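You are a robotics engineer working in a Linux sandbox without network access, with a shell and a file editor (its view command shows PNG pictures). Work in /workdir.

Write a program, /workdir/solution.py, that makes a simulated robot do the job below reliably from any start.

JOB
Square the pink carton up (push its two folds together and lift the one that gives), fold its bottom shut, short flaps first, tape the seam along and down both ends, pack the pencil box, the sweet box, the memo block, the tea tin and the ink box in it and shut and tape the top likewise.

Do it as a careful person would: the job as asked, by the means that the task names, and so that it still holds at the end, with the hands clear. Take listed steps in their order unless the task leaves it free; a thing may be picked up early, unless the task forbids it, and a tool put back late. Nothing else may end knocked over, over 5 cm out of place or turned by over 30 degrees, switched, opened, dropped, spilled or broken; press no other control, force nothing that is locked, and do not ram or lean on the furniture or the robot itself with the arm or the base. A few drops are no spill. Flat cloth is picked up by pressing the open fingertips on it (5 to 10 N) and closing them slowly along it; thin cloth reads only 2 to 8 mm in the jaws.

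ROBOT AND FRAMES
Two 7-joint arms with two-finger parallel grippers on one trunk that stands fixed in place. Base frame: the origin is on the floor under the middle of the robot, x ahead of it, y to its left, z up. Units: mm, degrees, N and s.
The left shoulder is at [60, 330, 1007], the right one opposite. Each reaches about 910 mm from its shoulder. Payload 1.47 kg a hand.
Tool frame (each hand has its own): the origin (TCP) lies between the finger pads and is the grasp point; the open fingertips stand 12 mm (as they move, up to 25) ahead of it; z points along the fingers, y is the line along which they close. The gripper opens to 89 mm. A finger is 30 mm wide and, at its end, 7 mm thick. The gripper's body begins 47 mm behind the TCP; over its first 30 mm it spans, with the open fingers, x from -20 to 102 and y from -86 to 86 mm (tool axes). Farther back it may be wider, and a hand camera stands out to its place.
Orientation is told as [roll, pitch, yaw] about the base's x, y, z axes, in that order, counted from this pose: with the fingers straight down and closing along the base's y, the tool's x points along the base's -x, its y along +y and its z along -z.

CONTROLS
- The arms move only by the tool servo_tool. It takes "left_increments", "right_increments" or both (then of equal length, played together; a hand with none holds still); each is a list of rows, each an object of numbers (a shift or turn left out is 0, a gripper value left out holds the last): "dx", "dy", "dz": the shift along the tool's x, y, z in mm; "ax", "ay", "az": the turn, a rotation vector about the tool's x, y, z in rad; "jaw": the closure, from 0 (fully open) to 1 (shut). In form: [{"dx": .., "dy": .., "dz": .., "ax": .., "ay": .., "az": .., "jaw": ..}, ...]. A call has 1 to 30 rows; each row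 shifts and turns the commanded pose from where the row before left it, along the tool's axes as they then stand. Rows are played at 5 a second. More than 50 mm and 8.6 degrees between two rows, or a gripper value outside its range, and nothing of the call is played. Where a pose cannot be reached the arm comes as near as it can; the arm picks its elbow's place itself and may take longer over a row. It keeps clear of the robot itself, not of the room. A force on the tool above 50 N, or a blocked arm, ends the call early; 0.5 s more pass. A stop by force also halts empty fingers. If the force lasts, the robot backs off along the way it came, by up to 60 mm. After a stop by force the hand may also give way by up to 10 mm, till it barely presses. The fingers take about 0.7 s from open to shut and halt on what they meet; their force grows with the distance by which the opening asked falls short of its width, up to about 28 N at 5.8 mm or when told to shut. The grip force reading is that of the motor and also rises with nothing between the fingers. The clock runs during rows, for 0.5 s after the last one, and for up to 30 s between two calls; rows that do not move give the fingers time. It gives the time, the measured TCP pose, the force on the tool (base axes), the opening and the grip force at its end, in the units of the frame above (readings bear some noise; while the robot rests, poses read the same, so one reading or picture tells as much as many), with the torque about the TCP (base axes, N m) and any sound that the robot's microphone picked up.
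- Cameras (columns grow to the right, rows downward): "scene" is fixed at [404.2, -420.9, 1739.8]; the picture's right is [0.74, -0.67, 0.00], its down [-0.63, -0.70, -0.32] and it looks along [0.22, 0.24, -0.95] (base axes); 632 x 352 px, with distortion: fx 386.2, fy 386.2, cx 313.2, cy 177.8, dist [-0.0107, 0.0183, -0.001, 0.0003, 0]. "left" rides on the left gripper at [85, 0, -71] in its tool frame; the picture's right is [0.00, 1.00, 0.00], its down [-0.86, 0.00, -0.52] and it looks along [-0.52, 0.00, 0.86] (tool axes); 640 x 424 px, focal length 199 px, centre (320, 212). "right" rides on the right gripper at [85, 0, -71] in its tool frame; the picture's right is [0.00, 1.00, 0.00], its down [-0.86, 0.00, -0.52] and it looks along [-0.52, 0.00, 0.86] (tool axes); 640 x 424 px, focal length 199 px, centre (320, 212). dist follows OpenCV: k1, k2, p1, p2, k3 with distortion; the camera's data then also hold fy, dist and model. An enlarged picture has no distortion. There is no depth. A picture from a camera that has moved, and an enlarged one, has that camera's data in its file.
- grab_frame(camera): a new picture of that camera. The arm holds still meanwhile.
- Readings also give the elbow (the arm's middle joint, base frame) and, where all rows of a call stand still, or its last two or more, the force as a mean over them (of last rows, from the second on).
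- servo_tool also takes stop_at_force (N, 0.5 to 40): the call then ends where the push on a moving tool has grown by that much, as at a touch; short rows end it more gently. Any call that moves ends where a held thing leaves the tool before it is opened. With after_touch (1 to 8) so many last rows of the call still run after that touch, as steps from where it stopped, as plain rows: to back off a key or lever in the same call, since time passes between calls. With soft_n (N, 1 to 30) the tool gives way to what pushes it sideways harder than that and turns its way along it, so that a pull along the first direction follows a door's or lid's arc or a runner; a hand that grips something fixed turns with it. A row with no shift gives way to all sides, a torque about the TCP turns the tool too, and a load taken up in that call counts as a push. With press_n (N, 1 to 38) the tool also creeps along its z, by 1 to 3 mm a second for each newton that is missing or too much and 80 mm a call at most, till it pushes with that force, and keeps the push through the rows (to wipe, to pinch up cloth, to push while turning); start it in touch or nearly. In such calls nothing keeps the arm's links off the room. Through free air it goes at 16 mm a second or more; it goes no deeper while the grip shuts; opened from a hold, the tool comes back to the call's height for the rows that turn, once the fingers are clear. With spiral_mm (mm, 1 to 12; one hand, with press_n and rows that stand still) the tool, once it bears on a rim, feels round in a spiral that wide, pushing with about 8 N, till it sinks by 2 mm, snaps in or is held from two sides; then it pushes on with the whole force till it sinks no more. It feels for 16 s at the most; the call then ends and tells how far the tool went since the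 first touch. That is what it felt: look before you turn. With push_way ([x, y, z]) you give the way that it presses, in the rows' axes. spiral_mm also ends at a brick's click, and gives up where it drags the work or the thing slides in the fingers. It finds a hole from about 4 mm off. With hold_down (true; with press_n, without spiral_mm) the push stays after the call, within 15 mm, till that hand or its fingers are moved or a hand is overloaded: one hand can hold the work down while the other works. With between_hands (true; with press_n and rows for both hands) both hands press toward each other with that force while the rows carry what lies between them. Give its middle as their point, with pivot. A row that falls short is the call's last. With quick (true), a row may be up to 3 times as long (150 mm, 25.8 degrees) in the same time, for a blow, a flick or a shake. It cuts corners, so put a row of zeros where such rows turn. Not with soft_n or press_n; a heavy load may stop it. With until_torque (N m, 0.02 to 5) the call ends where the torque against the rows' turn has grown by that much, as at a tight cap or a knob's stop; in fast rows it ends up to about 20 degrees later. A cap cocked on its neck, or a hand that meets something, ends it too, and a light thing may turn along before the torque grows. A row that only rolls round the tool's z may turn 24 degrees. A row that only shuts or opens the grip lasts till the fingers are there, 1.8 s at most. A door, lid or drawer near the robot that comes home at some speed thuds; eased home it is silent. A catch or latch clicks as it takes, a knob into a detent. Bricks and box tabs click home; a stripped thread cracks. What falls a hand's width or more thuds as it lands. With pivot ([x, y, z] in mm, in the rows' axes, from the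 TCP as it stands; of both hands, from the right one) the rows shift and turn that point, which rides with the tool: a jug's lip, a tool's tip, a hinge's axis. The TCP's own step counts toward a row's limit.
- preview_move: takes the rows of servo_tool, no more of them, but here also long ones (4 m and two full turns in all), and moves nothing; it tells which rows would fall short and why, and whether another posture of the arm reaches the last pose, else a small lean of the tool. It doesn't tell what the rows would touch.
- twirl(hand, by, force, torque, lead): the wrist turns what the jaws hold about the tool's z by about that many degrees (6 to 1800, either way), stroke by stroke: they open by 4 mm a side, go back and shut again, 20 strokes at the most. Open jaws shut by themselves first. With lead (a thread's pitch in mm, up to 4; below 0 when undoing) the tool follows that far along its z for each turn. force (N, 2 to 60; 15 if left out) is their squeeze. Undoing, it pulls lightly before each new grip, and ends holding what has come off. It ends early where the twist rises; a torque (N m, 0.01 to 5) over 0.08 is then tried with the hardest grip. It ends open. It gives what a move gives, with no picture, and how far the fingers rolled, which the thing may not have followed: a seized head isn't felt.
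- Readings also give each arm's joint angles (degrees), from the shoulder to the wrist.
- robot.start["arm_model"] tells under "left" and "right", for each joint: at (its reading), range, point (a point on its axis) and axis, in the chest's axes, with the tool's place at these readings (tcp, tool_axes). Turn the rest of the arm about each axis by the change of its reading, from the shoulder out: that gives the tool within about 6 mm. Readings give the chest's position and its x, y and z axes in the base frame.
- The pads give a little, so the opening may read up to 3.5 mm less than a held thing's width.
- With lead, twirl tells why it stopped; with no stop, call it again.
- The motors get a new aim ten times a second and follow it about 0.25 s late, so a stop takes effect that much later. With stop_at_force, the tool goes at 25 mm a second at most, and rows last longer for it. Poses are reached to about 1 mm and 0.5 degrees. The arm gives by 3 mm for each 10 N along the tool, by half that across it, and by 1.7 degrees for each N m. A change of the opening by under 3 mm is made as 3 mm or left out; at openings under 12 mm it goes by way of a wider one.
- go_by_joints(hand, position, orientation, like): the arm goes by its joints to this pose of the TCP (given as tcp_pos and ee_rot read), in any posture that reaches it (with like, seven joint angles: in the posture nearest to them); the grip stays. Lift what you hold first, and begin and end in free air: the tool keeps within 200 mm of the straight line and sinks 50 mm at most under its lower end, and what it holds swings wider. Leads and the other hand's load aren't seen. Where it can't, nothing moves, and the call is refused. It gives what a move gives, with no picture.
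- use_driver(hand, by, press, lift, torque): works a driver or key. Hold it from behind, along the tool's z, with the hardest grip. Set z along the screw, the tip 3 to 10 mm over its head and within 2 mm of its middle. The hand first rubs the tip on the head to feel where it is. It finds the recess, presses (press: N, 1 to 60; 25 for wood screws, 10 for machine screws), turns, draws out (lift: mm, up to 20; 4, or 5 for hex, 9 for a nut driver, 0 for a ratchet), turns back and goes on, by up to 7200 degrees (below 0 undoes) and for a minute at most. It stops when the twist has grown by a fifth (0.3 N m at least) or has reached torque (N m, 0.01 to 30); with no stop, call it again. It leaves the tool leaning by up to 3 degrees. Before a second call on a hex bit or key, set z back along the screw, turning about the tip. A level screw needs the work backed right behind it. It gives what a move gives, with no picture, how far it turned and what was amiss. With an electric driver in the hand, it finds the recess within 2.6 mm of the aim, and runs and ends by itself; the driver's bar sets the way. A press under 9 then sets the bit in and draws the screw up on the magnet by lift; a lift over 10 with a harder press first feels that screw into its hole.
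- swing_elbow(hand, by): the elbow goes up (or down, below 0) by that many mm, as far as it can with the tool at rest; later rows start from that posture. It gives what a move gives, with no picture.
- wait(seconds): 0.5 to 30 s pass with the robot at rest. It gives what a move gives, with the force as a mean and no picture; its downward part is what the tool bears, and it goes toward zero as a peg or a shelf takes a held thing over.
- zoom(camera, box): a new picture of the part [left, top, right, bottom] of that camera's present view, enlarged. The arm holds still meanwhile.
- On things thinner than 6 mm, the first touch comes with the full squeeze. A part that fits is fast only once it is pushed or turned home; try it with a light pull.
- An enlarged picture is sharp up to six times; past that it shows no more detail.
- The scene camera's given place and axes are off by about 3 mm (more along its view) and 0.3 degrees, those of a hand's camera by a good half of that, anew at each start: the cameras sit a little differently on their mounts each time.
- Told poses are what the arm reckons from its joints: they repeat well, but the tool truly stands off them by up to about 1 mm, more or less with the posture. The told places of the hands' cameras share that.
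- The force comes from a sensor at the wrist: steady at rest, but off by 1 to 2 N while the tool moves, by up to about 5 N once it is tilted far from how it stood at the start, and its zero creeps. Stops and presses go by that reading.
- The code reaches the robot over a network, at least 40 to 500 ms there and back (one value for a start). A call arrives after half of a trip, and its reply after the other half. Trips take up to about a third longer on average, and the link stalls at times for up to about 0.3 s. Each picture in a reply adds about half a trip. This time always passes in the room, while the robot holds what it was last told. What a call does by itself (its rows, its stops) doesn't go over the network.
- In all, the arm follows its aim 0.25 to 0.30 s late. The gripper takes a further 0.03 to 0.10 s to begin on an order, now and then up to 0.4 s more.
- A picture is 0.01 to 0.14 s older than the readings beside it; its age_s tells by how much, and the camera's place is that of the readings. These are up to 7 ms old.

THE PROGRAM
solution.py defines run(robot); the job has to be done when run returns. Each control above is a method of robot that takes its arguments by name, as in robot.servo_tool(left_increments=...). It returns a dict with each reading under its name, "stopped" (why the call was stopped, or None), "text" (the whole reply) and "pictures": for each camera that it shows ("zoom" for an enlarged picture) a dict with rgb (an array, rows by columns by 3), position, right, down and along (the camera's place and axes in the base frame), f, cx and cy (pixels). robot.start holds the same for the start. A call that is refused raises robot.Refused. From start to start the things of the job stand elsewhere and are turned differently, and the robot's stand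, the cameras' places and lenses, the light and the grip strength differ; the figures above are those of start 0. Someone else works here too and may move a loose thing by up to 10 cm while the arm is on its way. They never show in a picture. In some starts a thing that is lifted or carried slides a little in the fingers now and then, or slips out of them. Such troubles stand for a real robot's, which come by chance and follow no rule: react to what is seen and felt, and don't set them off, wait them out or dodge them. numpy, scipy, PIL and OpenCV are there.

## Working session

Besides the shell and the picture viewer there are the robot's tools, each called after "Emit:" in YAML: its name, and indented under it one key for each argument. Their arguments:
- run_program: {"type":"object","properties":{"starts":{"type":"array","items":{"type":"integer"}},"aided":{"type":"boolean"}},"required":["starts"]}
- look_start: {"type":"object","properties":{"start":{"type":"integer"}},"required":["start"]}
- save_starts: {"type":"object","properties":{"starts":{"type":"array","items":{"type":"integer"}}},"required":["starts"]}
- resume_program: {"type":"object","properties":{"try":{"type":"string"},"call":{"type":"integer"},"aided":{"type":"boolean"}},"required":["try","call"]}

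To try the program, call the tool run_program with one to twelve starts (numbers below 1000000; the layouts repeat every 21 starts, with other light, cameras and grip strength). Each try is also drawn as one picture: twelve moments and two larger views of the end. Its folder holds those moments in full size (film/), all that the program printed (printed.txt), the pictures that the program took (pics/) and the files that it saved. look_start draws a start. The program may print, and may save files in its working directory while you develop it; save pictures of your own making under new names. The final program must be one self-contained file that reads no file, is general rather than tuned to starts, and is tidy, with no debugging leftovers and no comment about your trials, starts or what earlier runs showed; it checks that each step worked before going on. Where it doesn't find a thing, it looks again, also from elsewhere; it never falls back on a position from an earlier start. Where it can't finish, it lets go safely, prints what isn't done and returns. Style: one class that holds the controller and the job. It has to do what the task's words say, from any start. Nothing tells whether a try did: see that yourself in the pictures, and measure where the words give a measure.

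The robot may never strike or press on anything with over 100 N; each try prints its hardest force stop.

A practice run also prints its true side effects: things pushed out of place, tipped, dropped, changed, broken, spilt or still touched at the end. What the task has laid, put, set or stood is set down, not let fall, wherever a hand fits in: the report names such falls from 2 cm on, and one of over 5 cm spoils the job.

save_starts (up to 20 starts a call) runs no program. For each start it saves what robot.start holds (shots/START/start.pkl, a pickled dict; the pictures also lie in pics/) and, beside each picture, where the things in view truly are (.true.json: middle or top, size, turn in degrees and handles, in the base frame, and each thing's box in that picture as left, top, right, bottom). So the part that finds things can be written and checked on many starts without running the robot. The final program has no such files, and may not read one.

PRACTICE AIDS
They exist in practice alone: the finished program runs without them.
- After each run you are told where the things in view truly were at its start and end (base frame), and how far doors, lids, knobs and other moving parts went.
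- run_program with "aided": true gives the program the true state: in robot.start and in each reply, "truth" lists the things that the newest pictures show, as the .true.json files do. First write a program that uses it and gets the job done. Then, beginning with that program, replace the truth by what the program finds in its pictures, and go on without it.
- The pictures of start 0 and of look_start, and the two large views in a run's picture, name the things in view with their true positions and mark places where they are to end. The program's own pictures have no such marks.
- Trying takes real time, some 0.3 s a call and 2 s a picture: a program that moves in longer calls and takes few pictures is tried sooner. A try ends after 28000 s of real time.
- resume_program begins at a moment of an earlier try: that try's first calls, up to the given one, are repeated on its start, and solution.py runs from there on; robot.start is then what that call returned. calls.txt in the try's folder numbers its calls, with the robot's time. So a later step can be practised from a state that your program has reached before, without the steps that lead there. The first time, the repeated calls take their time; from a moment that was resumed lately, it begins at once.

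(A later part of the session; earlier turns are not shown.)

```bash
cd /workdir && wc -l src/*.py && cat dev/b.sh
```

```text
  232 src/ctl.py
  200 src/head.py
  762 src/job.py
  511 src/see.py
    2 src/tail.py
 1707 total
#!/bin/bash
# b.sh 'CFG dict'  -> development build;  b.sh final -> final build
cd /workdir
if [ "$1" = final ]; then cat src/head.py src/ctl.py src/see.py src/job.py src/tail.py > solution.py
else { cat src/head.py src/ctl.py src/see.py src/job.py; cat dev/model.py dev/over.py; [ -n "$2" ] && cat dev/$2; echo "CFG = dict($1)"; } > solution.py; fi
python3 -m py_compile solution.py
```

```bash
cd /workdir && cat src/head.py src/ctl.py
```

```text
"""Square up the pink carton, tape its bottom, pack five goods and tape its top.

Lengths are in mm and angles in degrees.  A pose is (TCP position, tool axes as
columns); a waypoint is a pose, with the wanted opening as an optional third item.
"""
import re
from collections import namedtuple
from contextlib import suppress
from functools import partial
from itertools import combinations, compress, product

import cv2
import numpy as np
from scipy.ndimage import map_coordinates
from scipy.optimize import least_squares
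from scipy.spatial.transform import Rotation

X, Y, Z = np.eye(3)
SIDE = {"left": 1, "right": -1}
LEVEL_TOOL = np.diag([-1.0, 1.0, -1.0])     # tool axes at roll = pitch = yaw = 0
OPEN = 88.7
HAND_CAMERA = np.array([85.0, 0.0, -71.0])
TABLE = 740.0
ATTEMPTS = 7

# The carton, between the middles of its boards.
HALF_LONG, HALF_WIDE, FLAP = 106.5, 77.0, 74.0
SHORT_HINGE, LONG_HINGE = 47.0, 51.0        # from the middle of the walls
ON_FLAPS, ON_BOTTOM = 126.0, 52.5           # height of that middle over the table
LEFT_FOLD, RIGHT_FOLD = -105.0, 251.7       # lying flat, from the middle of the front wall

# Where the work is done: both arms reach all round the carton there.
FLAT_SPOT = np.array([630.0, -36.0, TABLE])
BOX_SPOT = np.array([608.0, -48.0, TABLE])
PACKING_SPOT = np.array([598.0, -30.0, TABLE])
GOODS_AREA = np.array([[x, y, TABLE] for x in (480, 920) for y in (-200, 500)])
SEAM_YAW = -15.0
SPLAY = 48.0

GOODS = {"pencil box": (125, 40, 22), "sweet box": (78, 42, 26), "memo block": (52, 52, 30),
         "tea tin": (54, 54, 38), "ink box": (42, 42, 40)}

# Where the goods wait: x and the distance from the table's left edge, and the same for
# a table too narrow for two rows.
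PARKING = {"pencil box": ((728, 45), (728, 45)), "sweet box": ((548, 45), (548, 45)),
           "memo block": ((626, 45), (626, 45)), "tea tin": ((715, 130), (832, 45)),
           "ink box": ((560, 130), (893, 45))}

# In the carton's axes: where a good is set down, the hand's place then, and how far the
# good is pushed afterwards.  The hand only fits in near the middle, and the tall goods
# have to stay clear of the arcs that the short flaps sweep.
PACKING = {
    "pencil box": ((0, 0, 7.5), (-14, 0), (0, 48)),
    "sweet box": ((-25, -30, 7.5), (-25, -36), (-45, 0)),
    "memo block": ((24, -38, 7.5), (24, -36), (48, 0)),
    "tea tin": ((-1, -37, 3.5), (-1, -36), None),
    "ink box": ((0, 44, 29.5), (0, 38), None),
}

# Points on the outside of a hand, in its own axes.
HAND = np.array([[0, 80, -40], [0, -80, -40], [110, 0, -60], [110, 0, -93], [-58, 0, -78]]
                + [[x, y, z] for x in (-40, 40) for y in (-45, 45) for z in (-60, -130, -200)])

# Colours in the plane of log(red / green) and log(blue / green), seen from the table's
# colour: direction, its tolerance, and the least and the greatest distance.
COLOURS = {
    "carton": (27, 13, 0.16, 1.2), "tape gun": (133, 22, 0.35, 3), "ink box": (62, 18, 0.28, 2),
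    "memo block": (198, 28, 0.12, 1), "pencil box": (-83, 16, 0.22, 3),
    "tea tin": (6, 12, 0.27, 3), "sweet box": (85, 50, 0.06, 0.25),
}

# The tape gun lying on its side: x along the handle to the head, z up, from the handle's middle.
GUN_HEIGHT = 29.0
GUN_SLANT = 42.0
GUN_GRIP = np.array([40.0, 4.0, GUN_SLANT])  # the TCP's x and z, and the hand's slant
HUB, HUB_RADIUS = np.array([130.5, 26.0, 25.0]), 35.5
ROLLER = np.array([234.0, -35.0, 0.0])
ROLLER_RADIUS = 12.0
GUN_GIVE = np.array([0.5, 1.7, 1.7])         # mm that the roller gives for each N
WALL_PUSH, TOP_PUSH = 6.5, 8.0              # N; tape only sticks under a firm roller


# The camera's side of the hand, its lean that way, and the fingertips' place: from the good's
# middle toward that side, and over its bottom.
Grasp = namedtuple("Grasp", "way tilt offset height")


def vec(*items):
    return np.array(items, float)


def sin(angle):
    return np.sin(np.radians(angle))


def cos(angle):
    return np.cos(np.radians(angle))


def unit(v):
    return np.asarray(v, float) / np.linalg.norm(v)


def heading(angle):
    return vec(cos(angle), sin(angle), 0)


def bearing(v):
    return np.degrees(np.arctan2(v[1], v[0]))


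def wrap(angle, period=360):
    return (angle + period / 2) % period - period / 2


def turned(axis, angle):
    return Rotation.from_rotvec(unit(axis) * np.radians(angle)).as_matrix()


def tool_axes(z, x):
    """Axes with the fingers along z and the camera's side as near to x as can be."""
    z = unit(z)
    x = unit(x - z * (x @ z))
    return np.column_stack([x, np.cross(z, x), z])


def leaning(way, angle, camera):
    """Axes of a hand that points down and, by that angle, along a level way."""
    return tool_axes(-Z * cos(angle) + way * sin(angle), camera)


def tip_at(point, axes, edge=0.0, opening=30.0):
    """The pose that puts the fingertips, or their edge at tool x = edge, at a point."""
    swing = (opening / 2 - 8.2) / 55
    ahead = 25.5 - 55 * (1 - np.sqrt(1 - swing ** 2))
    return point - axes @ vec(edge, 0, ahead), axes


def raised(pose, by):
    return pose[0] + by * Z, pose[1]


def between(start, end, share):
    twist = Rotation.from_matrix(start[1].T @ end[1]).as_rotvec()
    axes = start[1] @ Rotation.from_rotvec(twist * share).as_matrix()
    return start[0] + (end[0] - start[0]) * share, axes


def steps(start, end, step, turn):
    """How many equal steps lead from one pose to another."""
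    angle = np.degrees(Rotation.from_matrix(start[1].T @ end[1]).magnitude())
    return max(1, int(np.ceil(max(np.linalg.norm(end[0] - start[0]) / step, angle / turn))))


def project(picture, points):
    """The pixels of points, counted so that a pixel's middle is a whole number."""
    seen = (points - picture["position"]) @ np.column_stack(
        [picture["right"], picture["down"], picture["along"]])
    flat = seen[..., :2] / np.maximum(seen[..., 2:], 10)
    return picture["f"] * flat + vec(picture["cx"], picture["cy"]) - 0.5


def rays(picture, pixels):
    flat = (pixels + 0.5 - vec(picture["cx"], picture["cy"])) / picture["f"]
    ways = flat @ np.array([picture["right"], picture["down"]]) + picture["along"]
    return ways / np.linalg.norm(ways, axis=-1, keepdims=True)


def on_plane(picture, pixels, height):
    """The points at a height that these pixels show."""
    ways = rays(picture, pixels)
    return picture["position"] + ways * ((height - picture["position"][2])
                                         / np.minimum(ways[..., 2:], -1e-3))


def prism(ring, rise):
    """The four-cornered side panels of a prism over a ring of points."""
    ahead = np.roll(ring, 1, axis=0)
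    return np.stack([ring, ahead, ahead + rise, ring + rise], axis=1)


def oblong(length, width):
    return np.array([[1, 1, 0], [-1, 1, 0], [-1, -1, 0], [1, -1, 0]]) * vec(length, width, 0) / 2


def circle(radius):
    return radius * np.array([heading(angle) for angle in range(0, 360, 15)])


def solid(ring, height):
    """The panels of an upright solid, with a fan of them for its top."""
    top = ring + height * Z
    fan = np.stack([top, np.roll(top, 1, axis=0)] + 2 * [top * 0 + top.mean(axis=0)], axis=1)
    return np.concatenate([prism(ring, height * Z), fan])


def placed(panels, x, y, yaw):
    return panels @ turned(Z, yaw).T + vec(x, y, TABLE)


class CartonPacker:
    """The controller of both arms, the cameras' evaluation and the job itself."""

    def __init__(self, robot):
        self.robot = robot
        self.state = robot.start
        self.model = robot.start["arm_model"]
        self.aim = {hand: self.pose(hand) for hand in SIDE}
        self.load = {hand: None for hand in SIDE}
        self.start_pose = dict(self.aim)
        self.mount = {camera: np.zeros(6) for camera in ("scene", *SIDE)}
        self.attempt, self.troubles = 0, (RuntimeError, ValueError, robot.Refused)
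        self.table_edge = np.inf
        # The goods: place and yaw, size as they lie, and the left hand's grasp.
        self.goods, self.size, self.grasp = {}, dict(GOODS), None
        self.packed = []
        # The carton: its middle (lying, that of the front wall), yaw, and how far it is open.
        self.centre, self.yaw, self.angle = BOX_SPOT, -90.0, 0.0
        self.flaps, self.shape, self.look_again = None, None, None
        # The tape gun: where it was taken from, and how it sits in the right hand.
        self.gun_home = None
        self.grip, self.grip_error = GUN_GRIP, np.zeros(3)
        self.gun_tare, self.drift = None, np.zeros(3)

    # ---------------------------------------------------------------- readings

    def pose(self, hand):
        angles = Rotation.from_euler("xyz", self.state[hand + "_ee_rot"], degrees=True)
        return vec(*self.state[hand + "_tcp_pos"]), angles.as_matrix() @ LEVEL_TOOL

    def force(self, hand):
        return vec(*self.state[hand + "_wrist_force"])

    def opening(self, hand):
        return self.state[hand + "_grip_width"]

    def shoulder(self, hand):
        return vec(60, 330 * SIDE[hand], TABLE)

    @staticmethod
    def require(condition, trouble):
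        if not condition:
            raise RuntimeError(trouble)

    # -------------------------------------------------------------- kinematics

    def forward(self, hand, joints):
        """The tool's pose and each joint's point and axis at these joint angles."""
        model = self.model[hand]
        axes = np.array(model["axis"], float)
        axes /= np.linalg.norm(axes, axis=1, keepdims=True)
        turns = Rotation.from_rotvec(axes * np.radians(joints - model["at"])[:, None]).as_matrix()
        frame, shift = np.eye(3), vec(*self.state["chest position"])
        points, ways = [], []
        for point, axis, turn in zip(np.array(model["point"], float), axes, turns):
            points.append(frame @ point + shift)
            ways.append(frame @ axis)
            shift = shift + frame @ (point - turn @ point)
            frame = frame @ turn
        tool = frame @ model["tcp"] + shift, frame @ np.array(model["tool_axes"]).T
        return tool, np.array(points), np.array(ways)

    def inverse(self, hand, pose, joints, rounds=25):
        """Joint angles near the given ones for a pose, and by how much they miss it."""
        low, high = (np.array(self.model[hand]["range"], float) + [4, -4]).T
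        for _ in range(rounds):
            (position, axes), points, ways = self.forward(hand, joints)
            twist = Rotation.from_matrix(pose[1] @ axes.T).as_rotvec()
            error = np.r_[pose[0] - position, 200 * twist]
            miss = np.linalg.norm(error)
            if miss < 0.5:
                break
            error *= min(1, 100 / miss)
            jacobian = np.vstack([np.cross(ways, position - points).T, 200 * ways.T])
            for _ in range(2):
                gain = np.linalg.solve(jacobian @ jacobian.T + 100 * np.eye(6), error)
                moved = joints + np.degrees(jacobian.T @ gain)
                stuck = (moved < low) | (moved > high)
                if not stuck.any():
                    break
                jacobian[:, stuck] = 0
            joints = np.clip(moved, low, high)
        return joints, miss

    def ease(self, hand, joints, path):
        """How well the arm follows a path from a posture: 65 at best, -100 or less if it cannot."""
        low, high = np.array(self.model[hand]["range"], float).T
        track = [joints]
        for start, end in zip(path, path[1:]):
            count = steps(start, end, 60, 15)
            for k in range(1, count + 1):
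                joints, miss = self.inverse(hand, between(start, end, k / count), joints)
                if miss > 1.5:
                    return -100 - miss
                track.append(joints)
        track = np.array(track)
        room = np.minimum(track - low, high - track).min()
        wrist = max(0, track[:, 5].min(), -track[:, 5].max())
        stretch = max(0, 42 - track[:, 3].min())
        return (min(room, 35) + min(wrist, 30) - 2 * stretch - 0.1 * np.abs(track[:, 2]).max()
                - 0.2 * max(0, -track[:, 1].min() - 30))

    def best_posture(self, hand, path, wide=True):
        """(ease, joint angles at the start) of the posture that suits a path best."""
        uppers = [(10, 10, 0, 100)] + wide * [(-35, 35, 45, 110), (-60, 60, 80, 120)]
        wrists = [(0, 60)] + wide * [(80, 60), (-80, 60), (0, -40)]
        best, tried = (-np.inf, None), []
        for upper in uppers:
            for wrist in wrists:
                for roll in (-110, 0, 110):
                    joints, miss = self.inverse(hand, path[0], vec(*upper, *wrist, roll), 40)
                    if miss > 1 or any(np.abs(joints - old).max() < 20 for old in tried):
                        continue
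                    tried.append(joints)
                    ease = self.ease(hand, joints, path)
                    if ease > best[0]:
                        best = ease, joints
        return best

    # ------------------------------------------------------------------ motion

    def move(self, left=None, right=None, step=35.0, turn=7.0, touch=None, slack=25.0):
        """Play the hands' waypoints together; True if the force `touch` ended it early."""
        ways = {hand: way if isinstance(way, list) else [way]
                for hand, way in (("left", left), ("right", right)) if way is not None}
        rows = {hand: [] for hand in ways}
        last = {hand: self.aim[hand] for hand in ways}
        for index in range(max(map(len, ways.values()))):
            goals = {hand: way[min(index, len(way) - 1)] for hand, way in ways.items()}
            count = max(steps(last[hand], goal, step, turn) for hand, goal in goals.items())
            for hand, goal in goals.items():
                rows[hand] += [between(last[hand], goal, k / count) + tuple(goal[2:])
                               for k in range(1, count + 1)]
                last[hand] = goal[:2]
        while any(rows.values()):
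            wanted = dict(self.aim)
            stop = self.play({hand: rows[hand][:30] for hand in rows}, touch, slack)
            if not stop:
                rows = {hand: rows[hand][30:] for hand in rows}
            elif "held thing" not in stop:
                self.require(touch, "the hand met something on its way")
                return True
            else:
                # Empty fingers that spring back from a push also raise this stop.
                self.require(not any(self.lost(hand) for hand in SIDE), "a held thing slipped out")
                found = re.search(r"row (\d+)", stop)
                done = int(found.group(1)) - 1 if found else 0
                rest = {hand: rows[hand][done:] if hand in rows else [wanted[hand]]
                        for hand in SIDE}
                return self.move(step=min(1.5 * step, 45), turn=8, touch=touch, slack=slack, **rest)
        return False

    def play(self, poses, touch, slack):
        """One servo call through these poses; returns why it was stopped, if it was."""
        arguments = {"stop_at_force": touch} if touch else {}
        for hand, way in poses.items():
            position, axes = self.aim[hand]
            rows = []
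            for goal in way:
                shift = axes.T @ (goal[0] - position)
                twist = Rotation.from_matrix(axes.T @ goal[1]).as_rotvec()
                row = dict(zip(("dx", "dy", "dz", "ax", "ay", "az"), map(float, [*shift, *twist])))
                if len(goal) > 2:
                    row["jaw"] = float(np.clip(1 - goal[2] / OPEN, 0, 1))
                rows.append(row)
                position, axes = goal[:2]
            arguments[hand + "_increments"] = rows
            self.aim[hand] = position, axes
        self.state = self.robot.servo_tool(**arguments)
        stop = self.state["stopped"]
        for hand in SIDE:
            if stop or f"{hand} hand out of reach" in self.state["text"]:
                short = np.linalg.norm(self.aim[hand][0] - self.pose(hand)[0])
                self.aim[hand] = self.pose(hand)
                self.require(stop or short < slack, f"the {hand} hand cannot reach its aim")
        return stop

    def settle(self, hand):
        """In free air the hand is where it is aimed: drop what stops have added up."""
        self.aim[hand] = self.pose(hand)

    def jaws(self, hand, opening):
        row = {"jaw": float(np.clip(1 - opening / OPEN, 0, 1))}
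        self.state = self.robot.servo_tool(**{hand + "_increments": [row]})
        return self.opening(hand)

    def lost(self, hand):
        return self.load[hand] is not None and self.opening(hand) < 12

    def wait(self, seconds):
        self.state = self.robot.wait(seconds=seconds)

    def jump(self, hand, pose, joints):
        angles = Rotation.from_matrix(pose[1] @ LEVEL_TOOL).as_euler("xyz", degrees=True)
        self.state = self.robot.go_by_joints(hand=hand, position=pose[0].tolist(),
                                             orientation=angles.tolist(), like=joints.tolist())
        self.settle(hand)

    def rest_pose(self, hand, axes=None):
        if axes is None:
            axes = tool_axes(-Z, SIDE[hand] * Y)
        return vec(400, 420 * SIDE[hand], TABLE + 350), axes

    def prepare(self, hand, path):
        """Make sure that the arm can follow a path, changing its posture aside if need be."""
        joints = vec(*self.state[hand + "_joint angles"])
        direct = self.ease(hand, joints, [self.aim[hand]] + path)
        if direct > 50:
            return
        aside = self.rest_pose(hand, path[0][1])
        ease, joints = self.best_posture(hand, [aside] + path)
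        self.require(max(ease, direct) > -100, f"the {hand} arm cannot follow the way")
        if ease > direct + 8:
            self.rise(hand)
            self.move(**{hand: (aside[0], self.aim[hand][1])}, step=45, slack=200)
            self.jump(hand, aside, joints)

    def rise(self, hand):
        """Lift a hand over all that stands on the table, drawing it in if the arm is stretched."""
        position, axes = self.aim[hand]
        if position[2] < TABLE + 240:
            out = (position - self.shoulder(hand)) * (1, 1, 0)
            high = vec(*position[:2], TABLE + 250) - unit(out) * max(0, np.linalg.norm(out) - 640)
            self.move(**{hand: (high, axes)}, step=45, slack=80)

    def go_to_rest(self, hands=SIDE):
        for hand in hands:
            pose = self.rest_pose(hand)
            if steps(self.pose(hand), pose, 10, 5) > 1:
                self.rise(hand)
                self.jump(hand, pose, self.best_posture(hand, [pose], wide=False)[1])
```

```bash
cd /workdir && cat src/see.py
```

```text
    # ------------------------------------------------------------------ seeing

    def view(self, camera, points, margin=40):
        """An enlarged picture of the part of a camera's view in which these points lie."""
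        lens = dict(self.robot.start["pictures"][camera])
        if camera in SIDE:
            (was, before), (position, axes) = self.start_pose[camera], self.pose(camera)
            turn = axes @ before.T
            lens.update({key: turn @ lens[key] for key in ("right", "down", "along")},
                        position=position + turn @ (lens["position"] - was))
        around = np.reshape(points, (-1, 1, 3)) + oblong(2 * margin, 2 * margin)
        pixels = project(lens, around.reshape(-1, 3))
        size = vec(*lens["rgb"].shape[1::-1])
        low = np.clip(pixels.min(axis=0), 0, size - 60)
        high = np.clip(pixels.max(axis=0), low + 50, size - 1)
        box = [int(value) for value in (*low, *high)]
        picture = self.robot.zoom(camera=camera, box=box)["pictures"]["zoom"]
        return self.tint(self.mounted(picture, self.mount[camera]))

    @staticmethod
    def mounted(picture, error):
        """A picture whose camera is shifted (mm) and turned (degrees) along its own axes."""
        axes = np.column_stack([picture["right"], picture["down"], picture["along"]])
        right, down, along = (axes @ Rotation.from_rotvec(np.radians(error[3:])).as_matrix()).T
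        return dict(picture, position=picture["position"] + axes @ error[:3],
                    right=right, down=down, along=along)

    def calibrate(self):
        """Find how the hand cameras sit on their mounts, from views of the room in four poses."""
        self.go_to_rest()
        self.mount["scene"] = np.zeros(6)
        scene = self.view("scene", GOODS_AREA)
        pictures = {hand: [] for hand in SIDE}
        for x, y, z, yaw, lean in ((440, 330, 330, -45, 45), (520, 220, 260, 5, 40),
                                   (440, 190, 340, 25, 60), (500, 300, 250, -25, 22)):
            poses = {hand: (vec(x, side * y, TABLE + z),
                            leaning(heading(side * yaw), lean, heading(side * yaw)), OPEN)
                     for hand, side in SIDE.items()}
            self.move(**poses, step=45)
            self.wait(0.6)
            for hand in SIDE:
                pictures[hand].append(self.robot.zoom(camera=hand, box=[80, 0, 560, 300])["pictures"]["zoom"])
        for hand in SIDE:
            self.mount[hand] = self.mount_error(pictures[hand])
        self.find_table_edge()
        # The scene camera is shifted till it sees the goods where the left camera does.
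        near, offsets = self.view("left", GOODS_AREA), []
        for name in GOODS:
            if self.find_good(scene, name):
                seen = self.goods[name][0]
                if self.find_good(near, name) and np.linalg.norm(self.goods[name][0] - seen) < 25:
                    offsets.append(self.goods[name][0] - seen)
        if offsets:
            self.mount["scene"][:3] = [np.median(offsets, axis=0) @ scene[axis]
                                       for axis in ("right", "down", "along")]
        self.goods.clear()
        self.go_to_rest()

    def mount_error(self, pictures):
        """The error of a mount under which the rays to the same spots meet best."""
        sift = cv2.SIFT_create(contrastThreshold=0.015, enable_precise_upscale=True)
        spots = [sift.detectAndCompute(cv2.cvtColor(picture["rgb"], cv2.COLOR_RGB2GRAY), None)
                 for picture in pictures]
        pairs = []
        for i, j in combinations(range(len(pictures)), 2):
            matches = cv2.BFMatcher().knnMatch(spots[i][1], spots[j][1], k=2)
            pixels = np.array([(spots[i][0][best.queryIdx].pt, spots[j][0][best.trainIdx].pt)
                               for best, second in matches if best.distance < 0.8 * second.distance])
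            if len(pixels):
                pairs.append((i, j, pixels[np.linalg.norm(pixels[:, 0] - pixels[:, 1], axis=1) > 5]))

        def skews(error):
            views = [self.mounted(picture, error) for picture in pictures]
            angles = []
            for i, j, pixels in pairs:
                base = views[j]["position"] - views[i]["position"]
                one, two = rays(views[i], pixels[:, 0]), rays(views[j], pixels[:, 1])
                spread = np.hypot(*(np.linalg.norm(np.cross(base, ray), axis=1) for ray in (one, two)))
                angles.append(np.degrees(np.cross(one, two) @ base / spread))
            return np.concatenate(angles)

        error, usual = np.zeros(6), vec(2, 2, 3, 0.25, 0.25, 0.25)
        if pairs:
            for limit in (1.0, 0.3):
                sound = np.abs(skews(error)) < limit
                error = least_squares(lambda error: np.r_[skews(error)[sound] / (limit / 3), error / usual],
                                      error, loss="soft_l1").x
        return error

    def tint(self, picture):
        """Add each pixel's colour and brightness against the table's, and its place on it."""
        light = np.log(cv2.GaussianBlur(picture["rgb"].astype(np.float32), (0, 0), 1.0) + 8)
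        colour = light[..., 0] - light[..., 1] + 1j * (light[..., 2] - light[..., 1])
        rows, columns = np.indices(colour.shape)
        floor = on_plane(picture, np.stack([columns, rows], axis=-1), TABLE)
        bare = ((np.abs(floor[..., 0] - 700) < 195) & (floor[..., 1] > -650)
                & (floor[..., 1] < min(self.table_edge - 10, 480))
                & (colour.real + colour.imag < 0.2) & (light[..., 1] > 4.4))
        if bare.sum() < 200:
            bare[:] = True
        table = np.median(colour.real[bare]) + 1j * np.median(colour.imag[bare])
        return dict(picture, colour=colour - table, floor=floor,
                    light=light[..., 1] - np.median(light[..., 1][bare]))

    @staticmethod
    def scale(picture, point):
        """Millimetres to a pixel at a point."""
        return max((point - picture["position"]) @ picture["along"], 30) / picture["f"]

    @staticmethod
    def coloured(picture, name):
        direction, tolerance, least, most = COLOURS[name]
        colour = picture["colour"]
        return ((np.abs(wrap(np.angle(colour, deg=True) - direction)) < tolerance)
                & (np.abs(colour) > least) & (np.abs(colour) < most)).astype(np.uint8)

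    @staticmethod
    def blobs(mask, speck, gap):
        """The outlines in a mask, largest first, less specks and gaps of so many pixels."""
        for action, size in ((cv2.MORPH_OPEN, speck), (cv2.MORPH_CLOSE, gap)):
            disc = cv2.getStructuringElement(cv2.MORPH_ELLIPSE, (int(size / 2) * 2 + 1,) * 2)
            mask = cv2.morphologyEx(mask, action, disc)
        outlines = cv2.findContours(mask, cv2.RETR_EXTERNAL, cv2.CHAIN_APPROX_NONE)[0]
        return sorted(outlines, key=cv2.contourArea, reverse=True)

    @staticmethod
    def filled(picture, outlines):
        mask = np.zeros(picture["colour"].shape, np.uint8)
        for outline in outlines:
            cv2.fillPoly(mask, [np.int32(np.round(outline * 8))], 1, shift=3)
        return mask

    @staticmethod
    def distances(mask):
        """Each pixel's distance from the mask's border, below zero inside."""
        outside, inside = (cv2.distanceTransform(part, cv2.DIST_L2, 5) for part in (1 - mask, mask))
        return np.clip(np.where(mask, 0.5 - inside, outside - 0.5), -300, 300)

    def fit(self, sights, panels, guess, slack):
        """Fit a shape's values so that the outline of its panels runs along the masks' borders.

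        A sight is (picture, mask, weight).  Also gives the share of the outline that agrees.
        """
        shares = np.linspace(0.06, 0.94, 8)[:, None, None, None]

        def edges(values):
            corners = panels(values)
            return (corners + shares * (np.roll(corners, 1, axis=1) - corners)).reshape(-1, 3)

        def read(field, pixels):
            return map_coordinates(field, pixels.T[::-1], order=1, mode="nearest")

        values = guess = np.array(guess, float)
        middle = edges(values).mean(axis=0)
        fields = [self.distances(mask) * self.scale(picture, middle) for picture, mask, _ in sights]
        weights = [weight for *_, weight in sights]
        for tolerance in (15, 5, 2):
            rims = []
            for picture, mask, _ in sights:
                drawn = self.distances(self.filled(picture, project(picture, panels(values))))
                pixels = project(picture, edges(values))
                rims.append((read(drawn, pixels) > -1.3) & (pixels > 2).all(axis=1)
                            & (pixels < vec(*mask.shape[::-1]) - 3).all(axis=1))

            def gaps(values):
                points = edges(values)
                return [read(field, project(sight[0], points[rim]))
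                        for sight, field, rim in zip(sights, fields, rims)]

            def misses(values):
                return np.concatenate([weight * gap for weight, gap in zip(weights, gaps(values))]
                                      + [(values - guess) / slack])

            values = least_squares(misses, values, loss="cauchy", f_scale=tolerance,
                                   ftol=1e-3, max_nfev=25).x
        agree = np.concatenate([np.abs(gap) * weight < 3 for weight, gap in zip(weights, gaps(values))])
        return values, agree.mean() if agree.size > 12 else 0.0

    def find_table_edge(self):
        """The first sharp step in colour, going left over the table, that runs all along it."""
        xs, ys = np.arange(520, 860, 4.0), np.arange(180, 640, 2.0)
        grid = np.stack(np.broadcast_arrays(xs[:, None], ys, TABLE), axis=-1)
        for camera in ("left", "scene"):
            picture = self.view(camera, grid[::20, ::20], 10)
            pixels = project(picture, grid).astype(np.float32)
            rgb = cv2.remap(np.log(picture["rgb"].astype(np.float32) + 8), pixels[..., 0],
                            pixels[..., 1], cv2.INTER_LINEAR, borderMode=cv2.BORDER_REPLICATE)
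            step = np.percentile(np.abs(rgb[:, 4:] - rgb[:, :-4]).sum(axis=2), 35, axis=0)
            found = np.flatnonzero(step > 0.25)
            if found.size:
                self.table_edge = ys[2 + found[0] + np.argmax(step[found[0]:found[0] + 6])]
                return
        raise RuntimeError("the table's left edge was not seen")

    def good_panels(self, name, size):
        round_ = name == "tea tin" and size[0] == size[1]
        return solid(circle(size[0] / 2) if round_ else oblong(*size[:2]), size[2])

    def good_outlines(self, picture, name):
        """The convex outlines in a picture that have a good's colour and about its size."""
        mask = self.coloured(picture, name)
        if name == "sweet box":
            # White also shows on the labels of the others.
            others = [outline for other in GOODS if other != name
                      for outline in self.good_outlines(picture, other)]
            mask &= (self.distances(self.filled(picture, others)) > 2) & (picture["light"] > -0.6)
        rows, columns = mask.shape
        pixel = self.scale(picture, picture["floor"][rows // 2, columns // 2])
        length, width, _ = GOODS[name]
        patches = []
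        for outline in self.blobs(mask, 2.0 / pixel, 5 / pixel)[:25]:
            hull = cv2.convexHull(outline)[:, 0]
            points = on_plane(picture, hull, TABLE + 15)
            middle = (points.min(axis=0) + points.max(axis=0)) / 2
            if 470 < middle[0] < 1000 and -500 < middle[1] < self.table_edge + 15:
                patches.append((cv2.contourArea(np.float32(points[:, :2])), middle, hull))
        patches.sort(key=lambda patch: -patch[0])
        outlines = []
        while patches:
            # A label may cut the colour into pieces.
            area, middle, _ = patches[0]
            near = [patch[0] >= 0.1 * area and np.linalg.norm(patch[1] - middle) < 0.8 * length
                    for patch in patches]
            hull = cv2.convexHull(np.vstack([patch[2] for patch in compress(patches, near)]))[:, 0]
            patches = [patch for patch, taken in zip(patches, near) if not taken]
            area = cv2.contourArea(np.float32(on_plane(picture, hull, TABLE + 15)[:, :2]))
            if 0.45 < area / (length * width) < 4.5:
                outlines.append(hull)
        return outlines

    def find_good(self, picture, name, rough=False):
        """Fit a good, lying on its base or on its side, in a picture; True if it is there.

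        A `rough` picture only overrules what is known if the good has clearly moved.
        """
        length, width, height = GOODS[name]
        best = 0.6, None, None
        for outline in self.good_outlines(picture, name)[:4]:
            sights = [(picture, self.filled(picture, [outline]), 1.0)]
            (x, y), sides, yaw = cv2.minAreaRect(
                np.float32(on_plane(picture, outline, TABLE + height / 2)[:, :2]))
            yaw += 90 * (sides[0] < sides[1])
            turns = (0, 30, 60) if length == width and name != "tea tin" else (0,)
            options = [((length, width, height), turn, 0) for turn in turns]
            options += [((length, height, width), turn, 0.15) for turn in (0, 90)]
            for size, turn, doubt in options:
                if best[0] > 1 - doubt:
                    break
                panels = self.good_panels(name, size)
                values, agree = self.fit(sights, lambda values: placed(panels, *values),
                                         (x, y, yaw + turn), 100)
                if agree - doubt > best[0]:
                    best = agree - doubt, values, size
        _, values, size = best
        if size is None:
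            return False
        centre = vec(*values[:2], TABLE)
        if not (rough and name in self.goods and np.linalg.norm(centre - self.goods[name][0]) < 12):
            self.goods[name], self.size[name] = (centre, values[2]), size
        return True

    def look_down(self, point, height=300):
        """The left camera's picture of the table round a point."""
        way = unit((point - self.shoulder("left")) * (1, 1, 0))
        pose = point + height * Z - 130 * way, leaning(way, 35, way)
        self.prepare("left", [pose])
        self.move(left=pose + (OPEN,), step=45)
        return self.view("left", point, 260)

    def survey_goods(self):
        """Find the goods that are not packed yet, from above and, if need be, from close by."""
        self.go_to_rest()
        picture = self.view("scene", GOODS_AREA)
        missing = [name for name in GOODS
                   if name not in self.packed and not self.find_good(picture, name, rough=True)]
        for x, y in ((660, 140), (640, 330), (690, -40)):
            if missing:
                picture = self.look_down(vec(x, y, TABLE))
                missing = [name for name in missing if not self.find_good(picture, name)]
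        for name in GOODS:
            if name in self.packed or self.is_flat():
                continue
            if name in missing or self.over_carton(self.goods[name][0]):
                picture = self.look_down(self.centre, 340)
                if any(self.over_carton(on_plane(picture, outline.mean(axis=0), TABLE + 30))
                       for outline in self.good_outlines(picture, name)):
                    self.packed.append(name)
        missing = [name for name in missing if name not in self.packed]
        self.require(not missing, "not found: " + ", ".join(missing))

    def is_flat(self):
        return self.angle < 18

    def over_carton(self, point):
        u, v, _ = np.abs((point - self.centre) @ turned(Z, self.yaw))
        return u < HALF_LONG and v < HALF_WIDE

    def sight_good(self, name):
        return self.find_good(self.view("left", self.goods[name][0], 130), name)

    @staticmethod
    def tube_panels(x, y, yaw, angle):
        """The carton lying on its front wall, whose middle is at x, y, and open by an angle."""
        rise = vec(150 * cos(angle), 0, 150 * sin(angle) + 3)
        left, right = vec(LEFT_FOLD, 0, 1.5), vec(105, 0, 1.5)
        panels = []
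        for start, end in ((left, right), (right, right + rise - 3 * X),
                           (right + rise - 3 * X, left + rise), (left + rise, left)):
            for inset, half in ((0, LONG_HINGE), (3, LONG_HINGE + FLAP)):
                near, far = start + inset * unit(end - start), end - inset * unit(end - start)
                panels.append([near - half * Y, far - half * Y, far + half * Y, near + half * Y])
        return placed(np.array(panels), x, y, yaw)

    @staticmethod
    def box_panels(level, x, y, yaw, *angles):
        """The standing carton; the angles are those of its upper flaps, in turn from the far one."""
        walls = oblong(2 * HALF_LONG + 2, 2 * HALF_WIDE + 2) + (level - LONG_HINGE) * Z
        panels = list(solid(walls, LONG_HINGE + SHORT_HINGE))
        for turn, angle in zip(range(0, 360, 90), angles):
            out, across = heading(turn), heading(turn + 90)
            half, span, hinge = ((HALF_WIDE, 102, LONG_HINGE) if turn % 180
                                 else (HALF_LONG, 72, SHORT_HINGE))
            root = half * out + (level + hinge) * Z
            foot = half * out + max(level - hinge - FLAP, 2) * Z
            for tip in (root + FLAP * (Z * cos(angle) - out * sin(angle)), foot):
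                panels.append([root - span * across, root + span * across,
                               tip + span * across, tip - span * across])
        return placed(np.array(panels), x, y, yaw)

    def pink_sight(self, camera, panels, margin, weight=1.0):
        """A camera's sight of the pink patches that belong to a carton expected as `panels`."""
        picture = self.view(camera, panels, margin)
        pixel = self.scale(picture, panels.mean(axis=(0, 1)))
        expected = self.filled(picture, project(picture, panels))
        outlines = self.blobs(self.coloured(picture, "carton"), 3 / pixel, 7 / pixel)
        outlines = [outline for outline in outlines
                    if (self.filled(picture, [outline]) & expected).sum() * pixel ** 2 > 1500]
        return picture, self.filled(picture, outlines), weight

    def watch(self, way=Y):
        """Hold both hands high beside the carton, their cameras toward it."""
        poses = {}
        centre = np.clip(self.centre, vec(520, -130, TABLE), vec(660, 60, TABLE))
        for hand, side in SIDE.items():
            out = side * way
            position = np.minimum(centre + 250 * out + 370 * Z, vec(610, np.inf, np.inf))
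            poses[hand] = position, leaning(-out, 38, out), OPEN
            self.prepare(hand, [poses[hand][:2]])
        self.move(**poses, step=45)
        for hand in SIDE:
            self.settle(hand)

    def fit_carton(self, panels, angles=(), slack=60):
        """Measure the carton's place and yaw with all three cameras; gives its angles and the sights."""
        guess = vec(*self.centre[:2], self.yaw, *angles)
        for margin in (70, 140):
            picture, mask, _ = scene = self.pink_sight("scene", panels(*guess), margin, 0.2)
            if mask.any():
                expected = self.filled(picture, project(picture, panels(*guess)))
                height = panels(*guess)[..., 2].mean()
                seen, was = (on_plane(picture, np.argwhere(part).mean(axis=0)[::-1], height)
                             for part in (mask, expected))
                if np.linalg.norm(seen - was) > 25:
                    guess[:2] += (seen - was)[:2]
            sights = [scene] + [self.pink_sight(hand, panels(*guess), margin) for hand in SIDE]
            for turn in (0, 25, -25):
                start = guess + turn * (np.arange(len(guess)) == 2)
                values, agree = self.fit(sights, lambda values: panels(*values), start, slack)
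                if agree > 0.6:
                    self.centre, self.yaw = vec(*values[:2], TABLE), values[2]
                    self.shape = panels(*values)
                    return values[3:], sights
        raise RuntimeError("the carton is not seen as it should be")

    def still_there(self):
        """Whether nothing of the carton shows outside of where it was last seen."""
        picture, mask, _ = self.pink_sight("scene", self.shape, 110)
        pixel = self.scale(picture, self.shape.mean(axis=(0, 1)))
        outside = self.distances(self.filled(picture, project(picture, self.shape))) * pixel > 15
        return (mask & outside).sum() * pixel ** 2 < 700

    def find_flat(self):
        """Find the middle of the flat carton's front wall, and its yaw."""
        area = vec(680, -150, TABLE) + oblong(460, 900)
        for camera in ("scene", "right", "left"):
            if camera == "right":
                self.watch()
            picture = self.view(camera, area)
            for outline in self.blobs(self.coloured(picture, "carton"), 3, 5)[:3]:
                points = on_plane(picture, outline[:, 0], TABLE + 6)
                (x, y), sides, yaw = cv2.minAreaRect(np.float32(points[:, :2]))
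                if abs(max(sides) - 357) < 35 and abs(min(sides) - 250) < 35:
                    self.yaw = wrap(yaw + 90 * (sides[0] > sides[1]), 180) - 90
                    self.centre = vec(x, y, TABLE) - heading(self.yaw) * (LEFT_FOLD + RIGHT_FOLD) / 2
                    return
        raise RuntimeError("the flat carton was not found")

    def look_at_tube(self, angle):
        """Measure the lying carton, which is open by about that angle."""
        self.watch()
        (self.angle,), _ = self.fit_carton(self.tube_panels, [angle])
        self.look_again = partial(self.look_at_tube, self.angle)

    def look_at_end(self):
        """Measure the carton that stands on one end, its open top toward the robot."""
        panels = solid(oblong(2 * LONG_HINGE + FLAP, 2 * HALF_WIDE + 2) - FLAP / 2 * X, 2 * HALF_LONG + 2)
        self.watch()
        self.fit_carton(partial(placed, panels))
        self.look_again = self.look_at_end

    def look_at_box(self, level, short, long):
        """Measure the standing carton, whose upper flaps should be at these angles.

        Gives the angles that suit the pictures best, in turn from the far flap.
        """
        self.watch(self.sides())
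        panels = partial(self.box_panels, level)
        angles, sights = self.fit_carton(panels, (short, long) * 2, vec(60, 60, 30, 4, 4, 4, 4))

        def shape(flap, angle):
            return panels(*self.centre[:2], self.yaw, *angles[:flap], angle, *angles[flap + 1:])

        def misfit(flap, angle):
            return 4 * abs(angle - angles[flap]) + sum(
                (self.filled(picture, project(picture, shape(flap, angle))) != mask).sum()
                * self.scale(picture, self.centre + level * Z) ** 2 for picture, mask, _ in sights)

        for flap in (1, 3, 0, 2):
            angles[flap] = min([angles[flap], *range(-70, 91, 8)], key=partial(misfit, flap))
        self.shape = shape(0, angles[0])
        self.flaps, self.look_again = angles, partial(self.look_at_box, level, short, long)
        return angles

    def gun_seen(self, picture):
        """(middle of the handle, yaw) of the lying tape gun, by its two blue parts; or None."""
        hubs, handles = [], []
        for outline in self.blobs(self.coloured(picture, "tape gun"), 3, 5)[:8]:
            points = on_plane(picture, outline[:, 0], TABLE + GUN_HEIGHT + 20)
            (x, y), sides, _ = cv2.minAreaRect(np.float32(points[:, :2]))
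            if 55 < min(sides) and max(sides) < 95:
                hubs.append((vec(x, y, TABLE), outline))
            elif 12 < min(sides) < 48 and 100 < max(sides) < 160:
                handles.append((vec(x, y, TABLE), outline))
        panels = np.concatenate([solid(circle(HUB_RADIUS) + HUB, 0.5),
                                 solid(oblong(126, 17.5) + vec(7, -1, -15), 30)]) + GUN_HEIGHT * Z
        for (hub, round_outline), (handle, long_outline) in product(hubs, handles):
            if abs(np.linalg.norm(hub - handle) - 127) < 20:
                sights = [(picture, self.filled(picture, [round_outline, long_outline]), 1.0)]
                values, agree = self.fit(sights, lambda values: placed(panels, *values),
                                         (*handle[:2], bearing(hub - handle) - 12), 100)
                if agree > 0.6:
                    return vec(*values[:2], TABLE), values[2]
        return None

    def find_gun(self):
        """Look down on the table's right part, from one place after another."""
        for x, y in ((560, -560), (560, -330), (540, -720), (640, -450), (560, -100)):
            pose = vec(x, y, TABLE + 300), leaning(X, GUN_SLANT, X)
            self.prepare("right", [pose])
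            self.move(right=pose + (OPEN,), step=45)
            area = vec(720, y, TABLE) + oblong(520, 640)
            found = (self.gun_seen(self.view("right", area))
                     or self.gun_seen(self.view("scene", area)))
            if found:
                return found
        raise RuntimeError("the tape gun was not found")

    def sight_gun(self, middle, yaw):
        return self.gun_seen(self.view("right", middle + np.outer((-60, 180), heading(yaw)), 140))

    def sight_grip(self):
        """Where the right hand holds the gun: along it, over its middle plane, and the slant."""
        position, axes = self.pose("right")

        def hub(grip):
            point, slant = self.gun_grip(np.eye(3), np.zeros(3), grip)
            return position + (solid(circle(HUB_RADIUS) + HUB, 0.5) - point) @ slant @ axes.T

        picture = self.view("right", hub(self.grip), 70)
        outlines = self.blobs(self.coloured(picture, "tape gun"), 3, 5)[:1]
        grip, agree = self.fit([(picture, self.filled(picture, outlines), 3.0)], hub, self.grip, 20)
        return grip if agree > 0.7 else None

    def tape_runs(self, picture, start, end, across):
        """Whether a strip of tape lies without a gap between two points of the carton."""
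        line = np.linspace(start, end, int(np.linalg.norm(end - start) / 2))
        pixels = project(picture, line[:, None] + np.outer(np.arange(-50, 51), across))
        pixels = pixels.astype(np.float32)
        pink = cv2.remap(self.coloured(picture, "carton"), pixels[..., 0], pixels[..., 1],
                         cv2.INTER_NEAREST, borderValue=1)
        return bool(((pink == 0).sum(axis=1) > 30).all())

    def is_taped(self, level):
        """Look along the seam and at both ends."""
        if self.look_at_box(level, 90, 90)[1::2].min() < 75:
            return False
        along = heading(self.yaw)
        left = np.cross(Z, along)
        top = self.centre + (level + LONG_HINGE + 1.5) * Z
        far, near = top + (HALF_LONG + 1.5) * along, top - (HALF_LONG + 1.5) * along
        if not self.tape_runs(self.view("left", [far, near], 70), far - 5 * along, near + 5 * along, left):
            return False
        for edge, offset in ((far, 125 * along - 150 * left), (near, -170 * along - 130 * left)):
            pose = top + offset + 90 * Z, leaning(-unit(offset), 22, offset)
            self.prepare("right", [pose])
            self.move(right=pose + (OPEN,), step=40)
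            picture = self.view("right", [edge, edge - 60 * Z], 60)
            if not self.tape_runs(picture, edge - 12 * Z, edge - 40 * Z, left):
                return False
        return True
```

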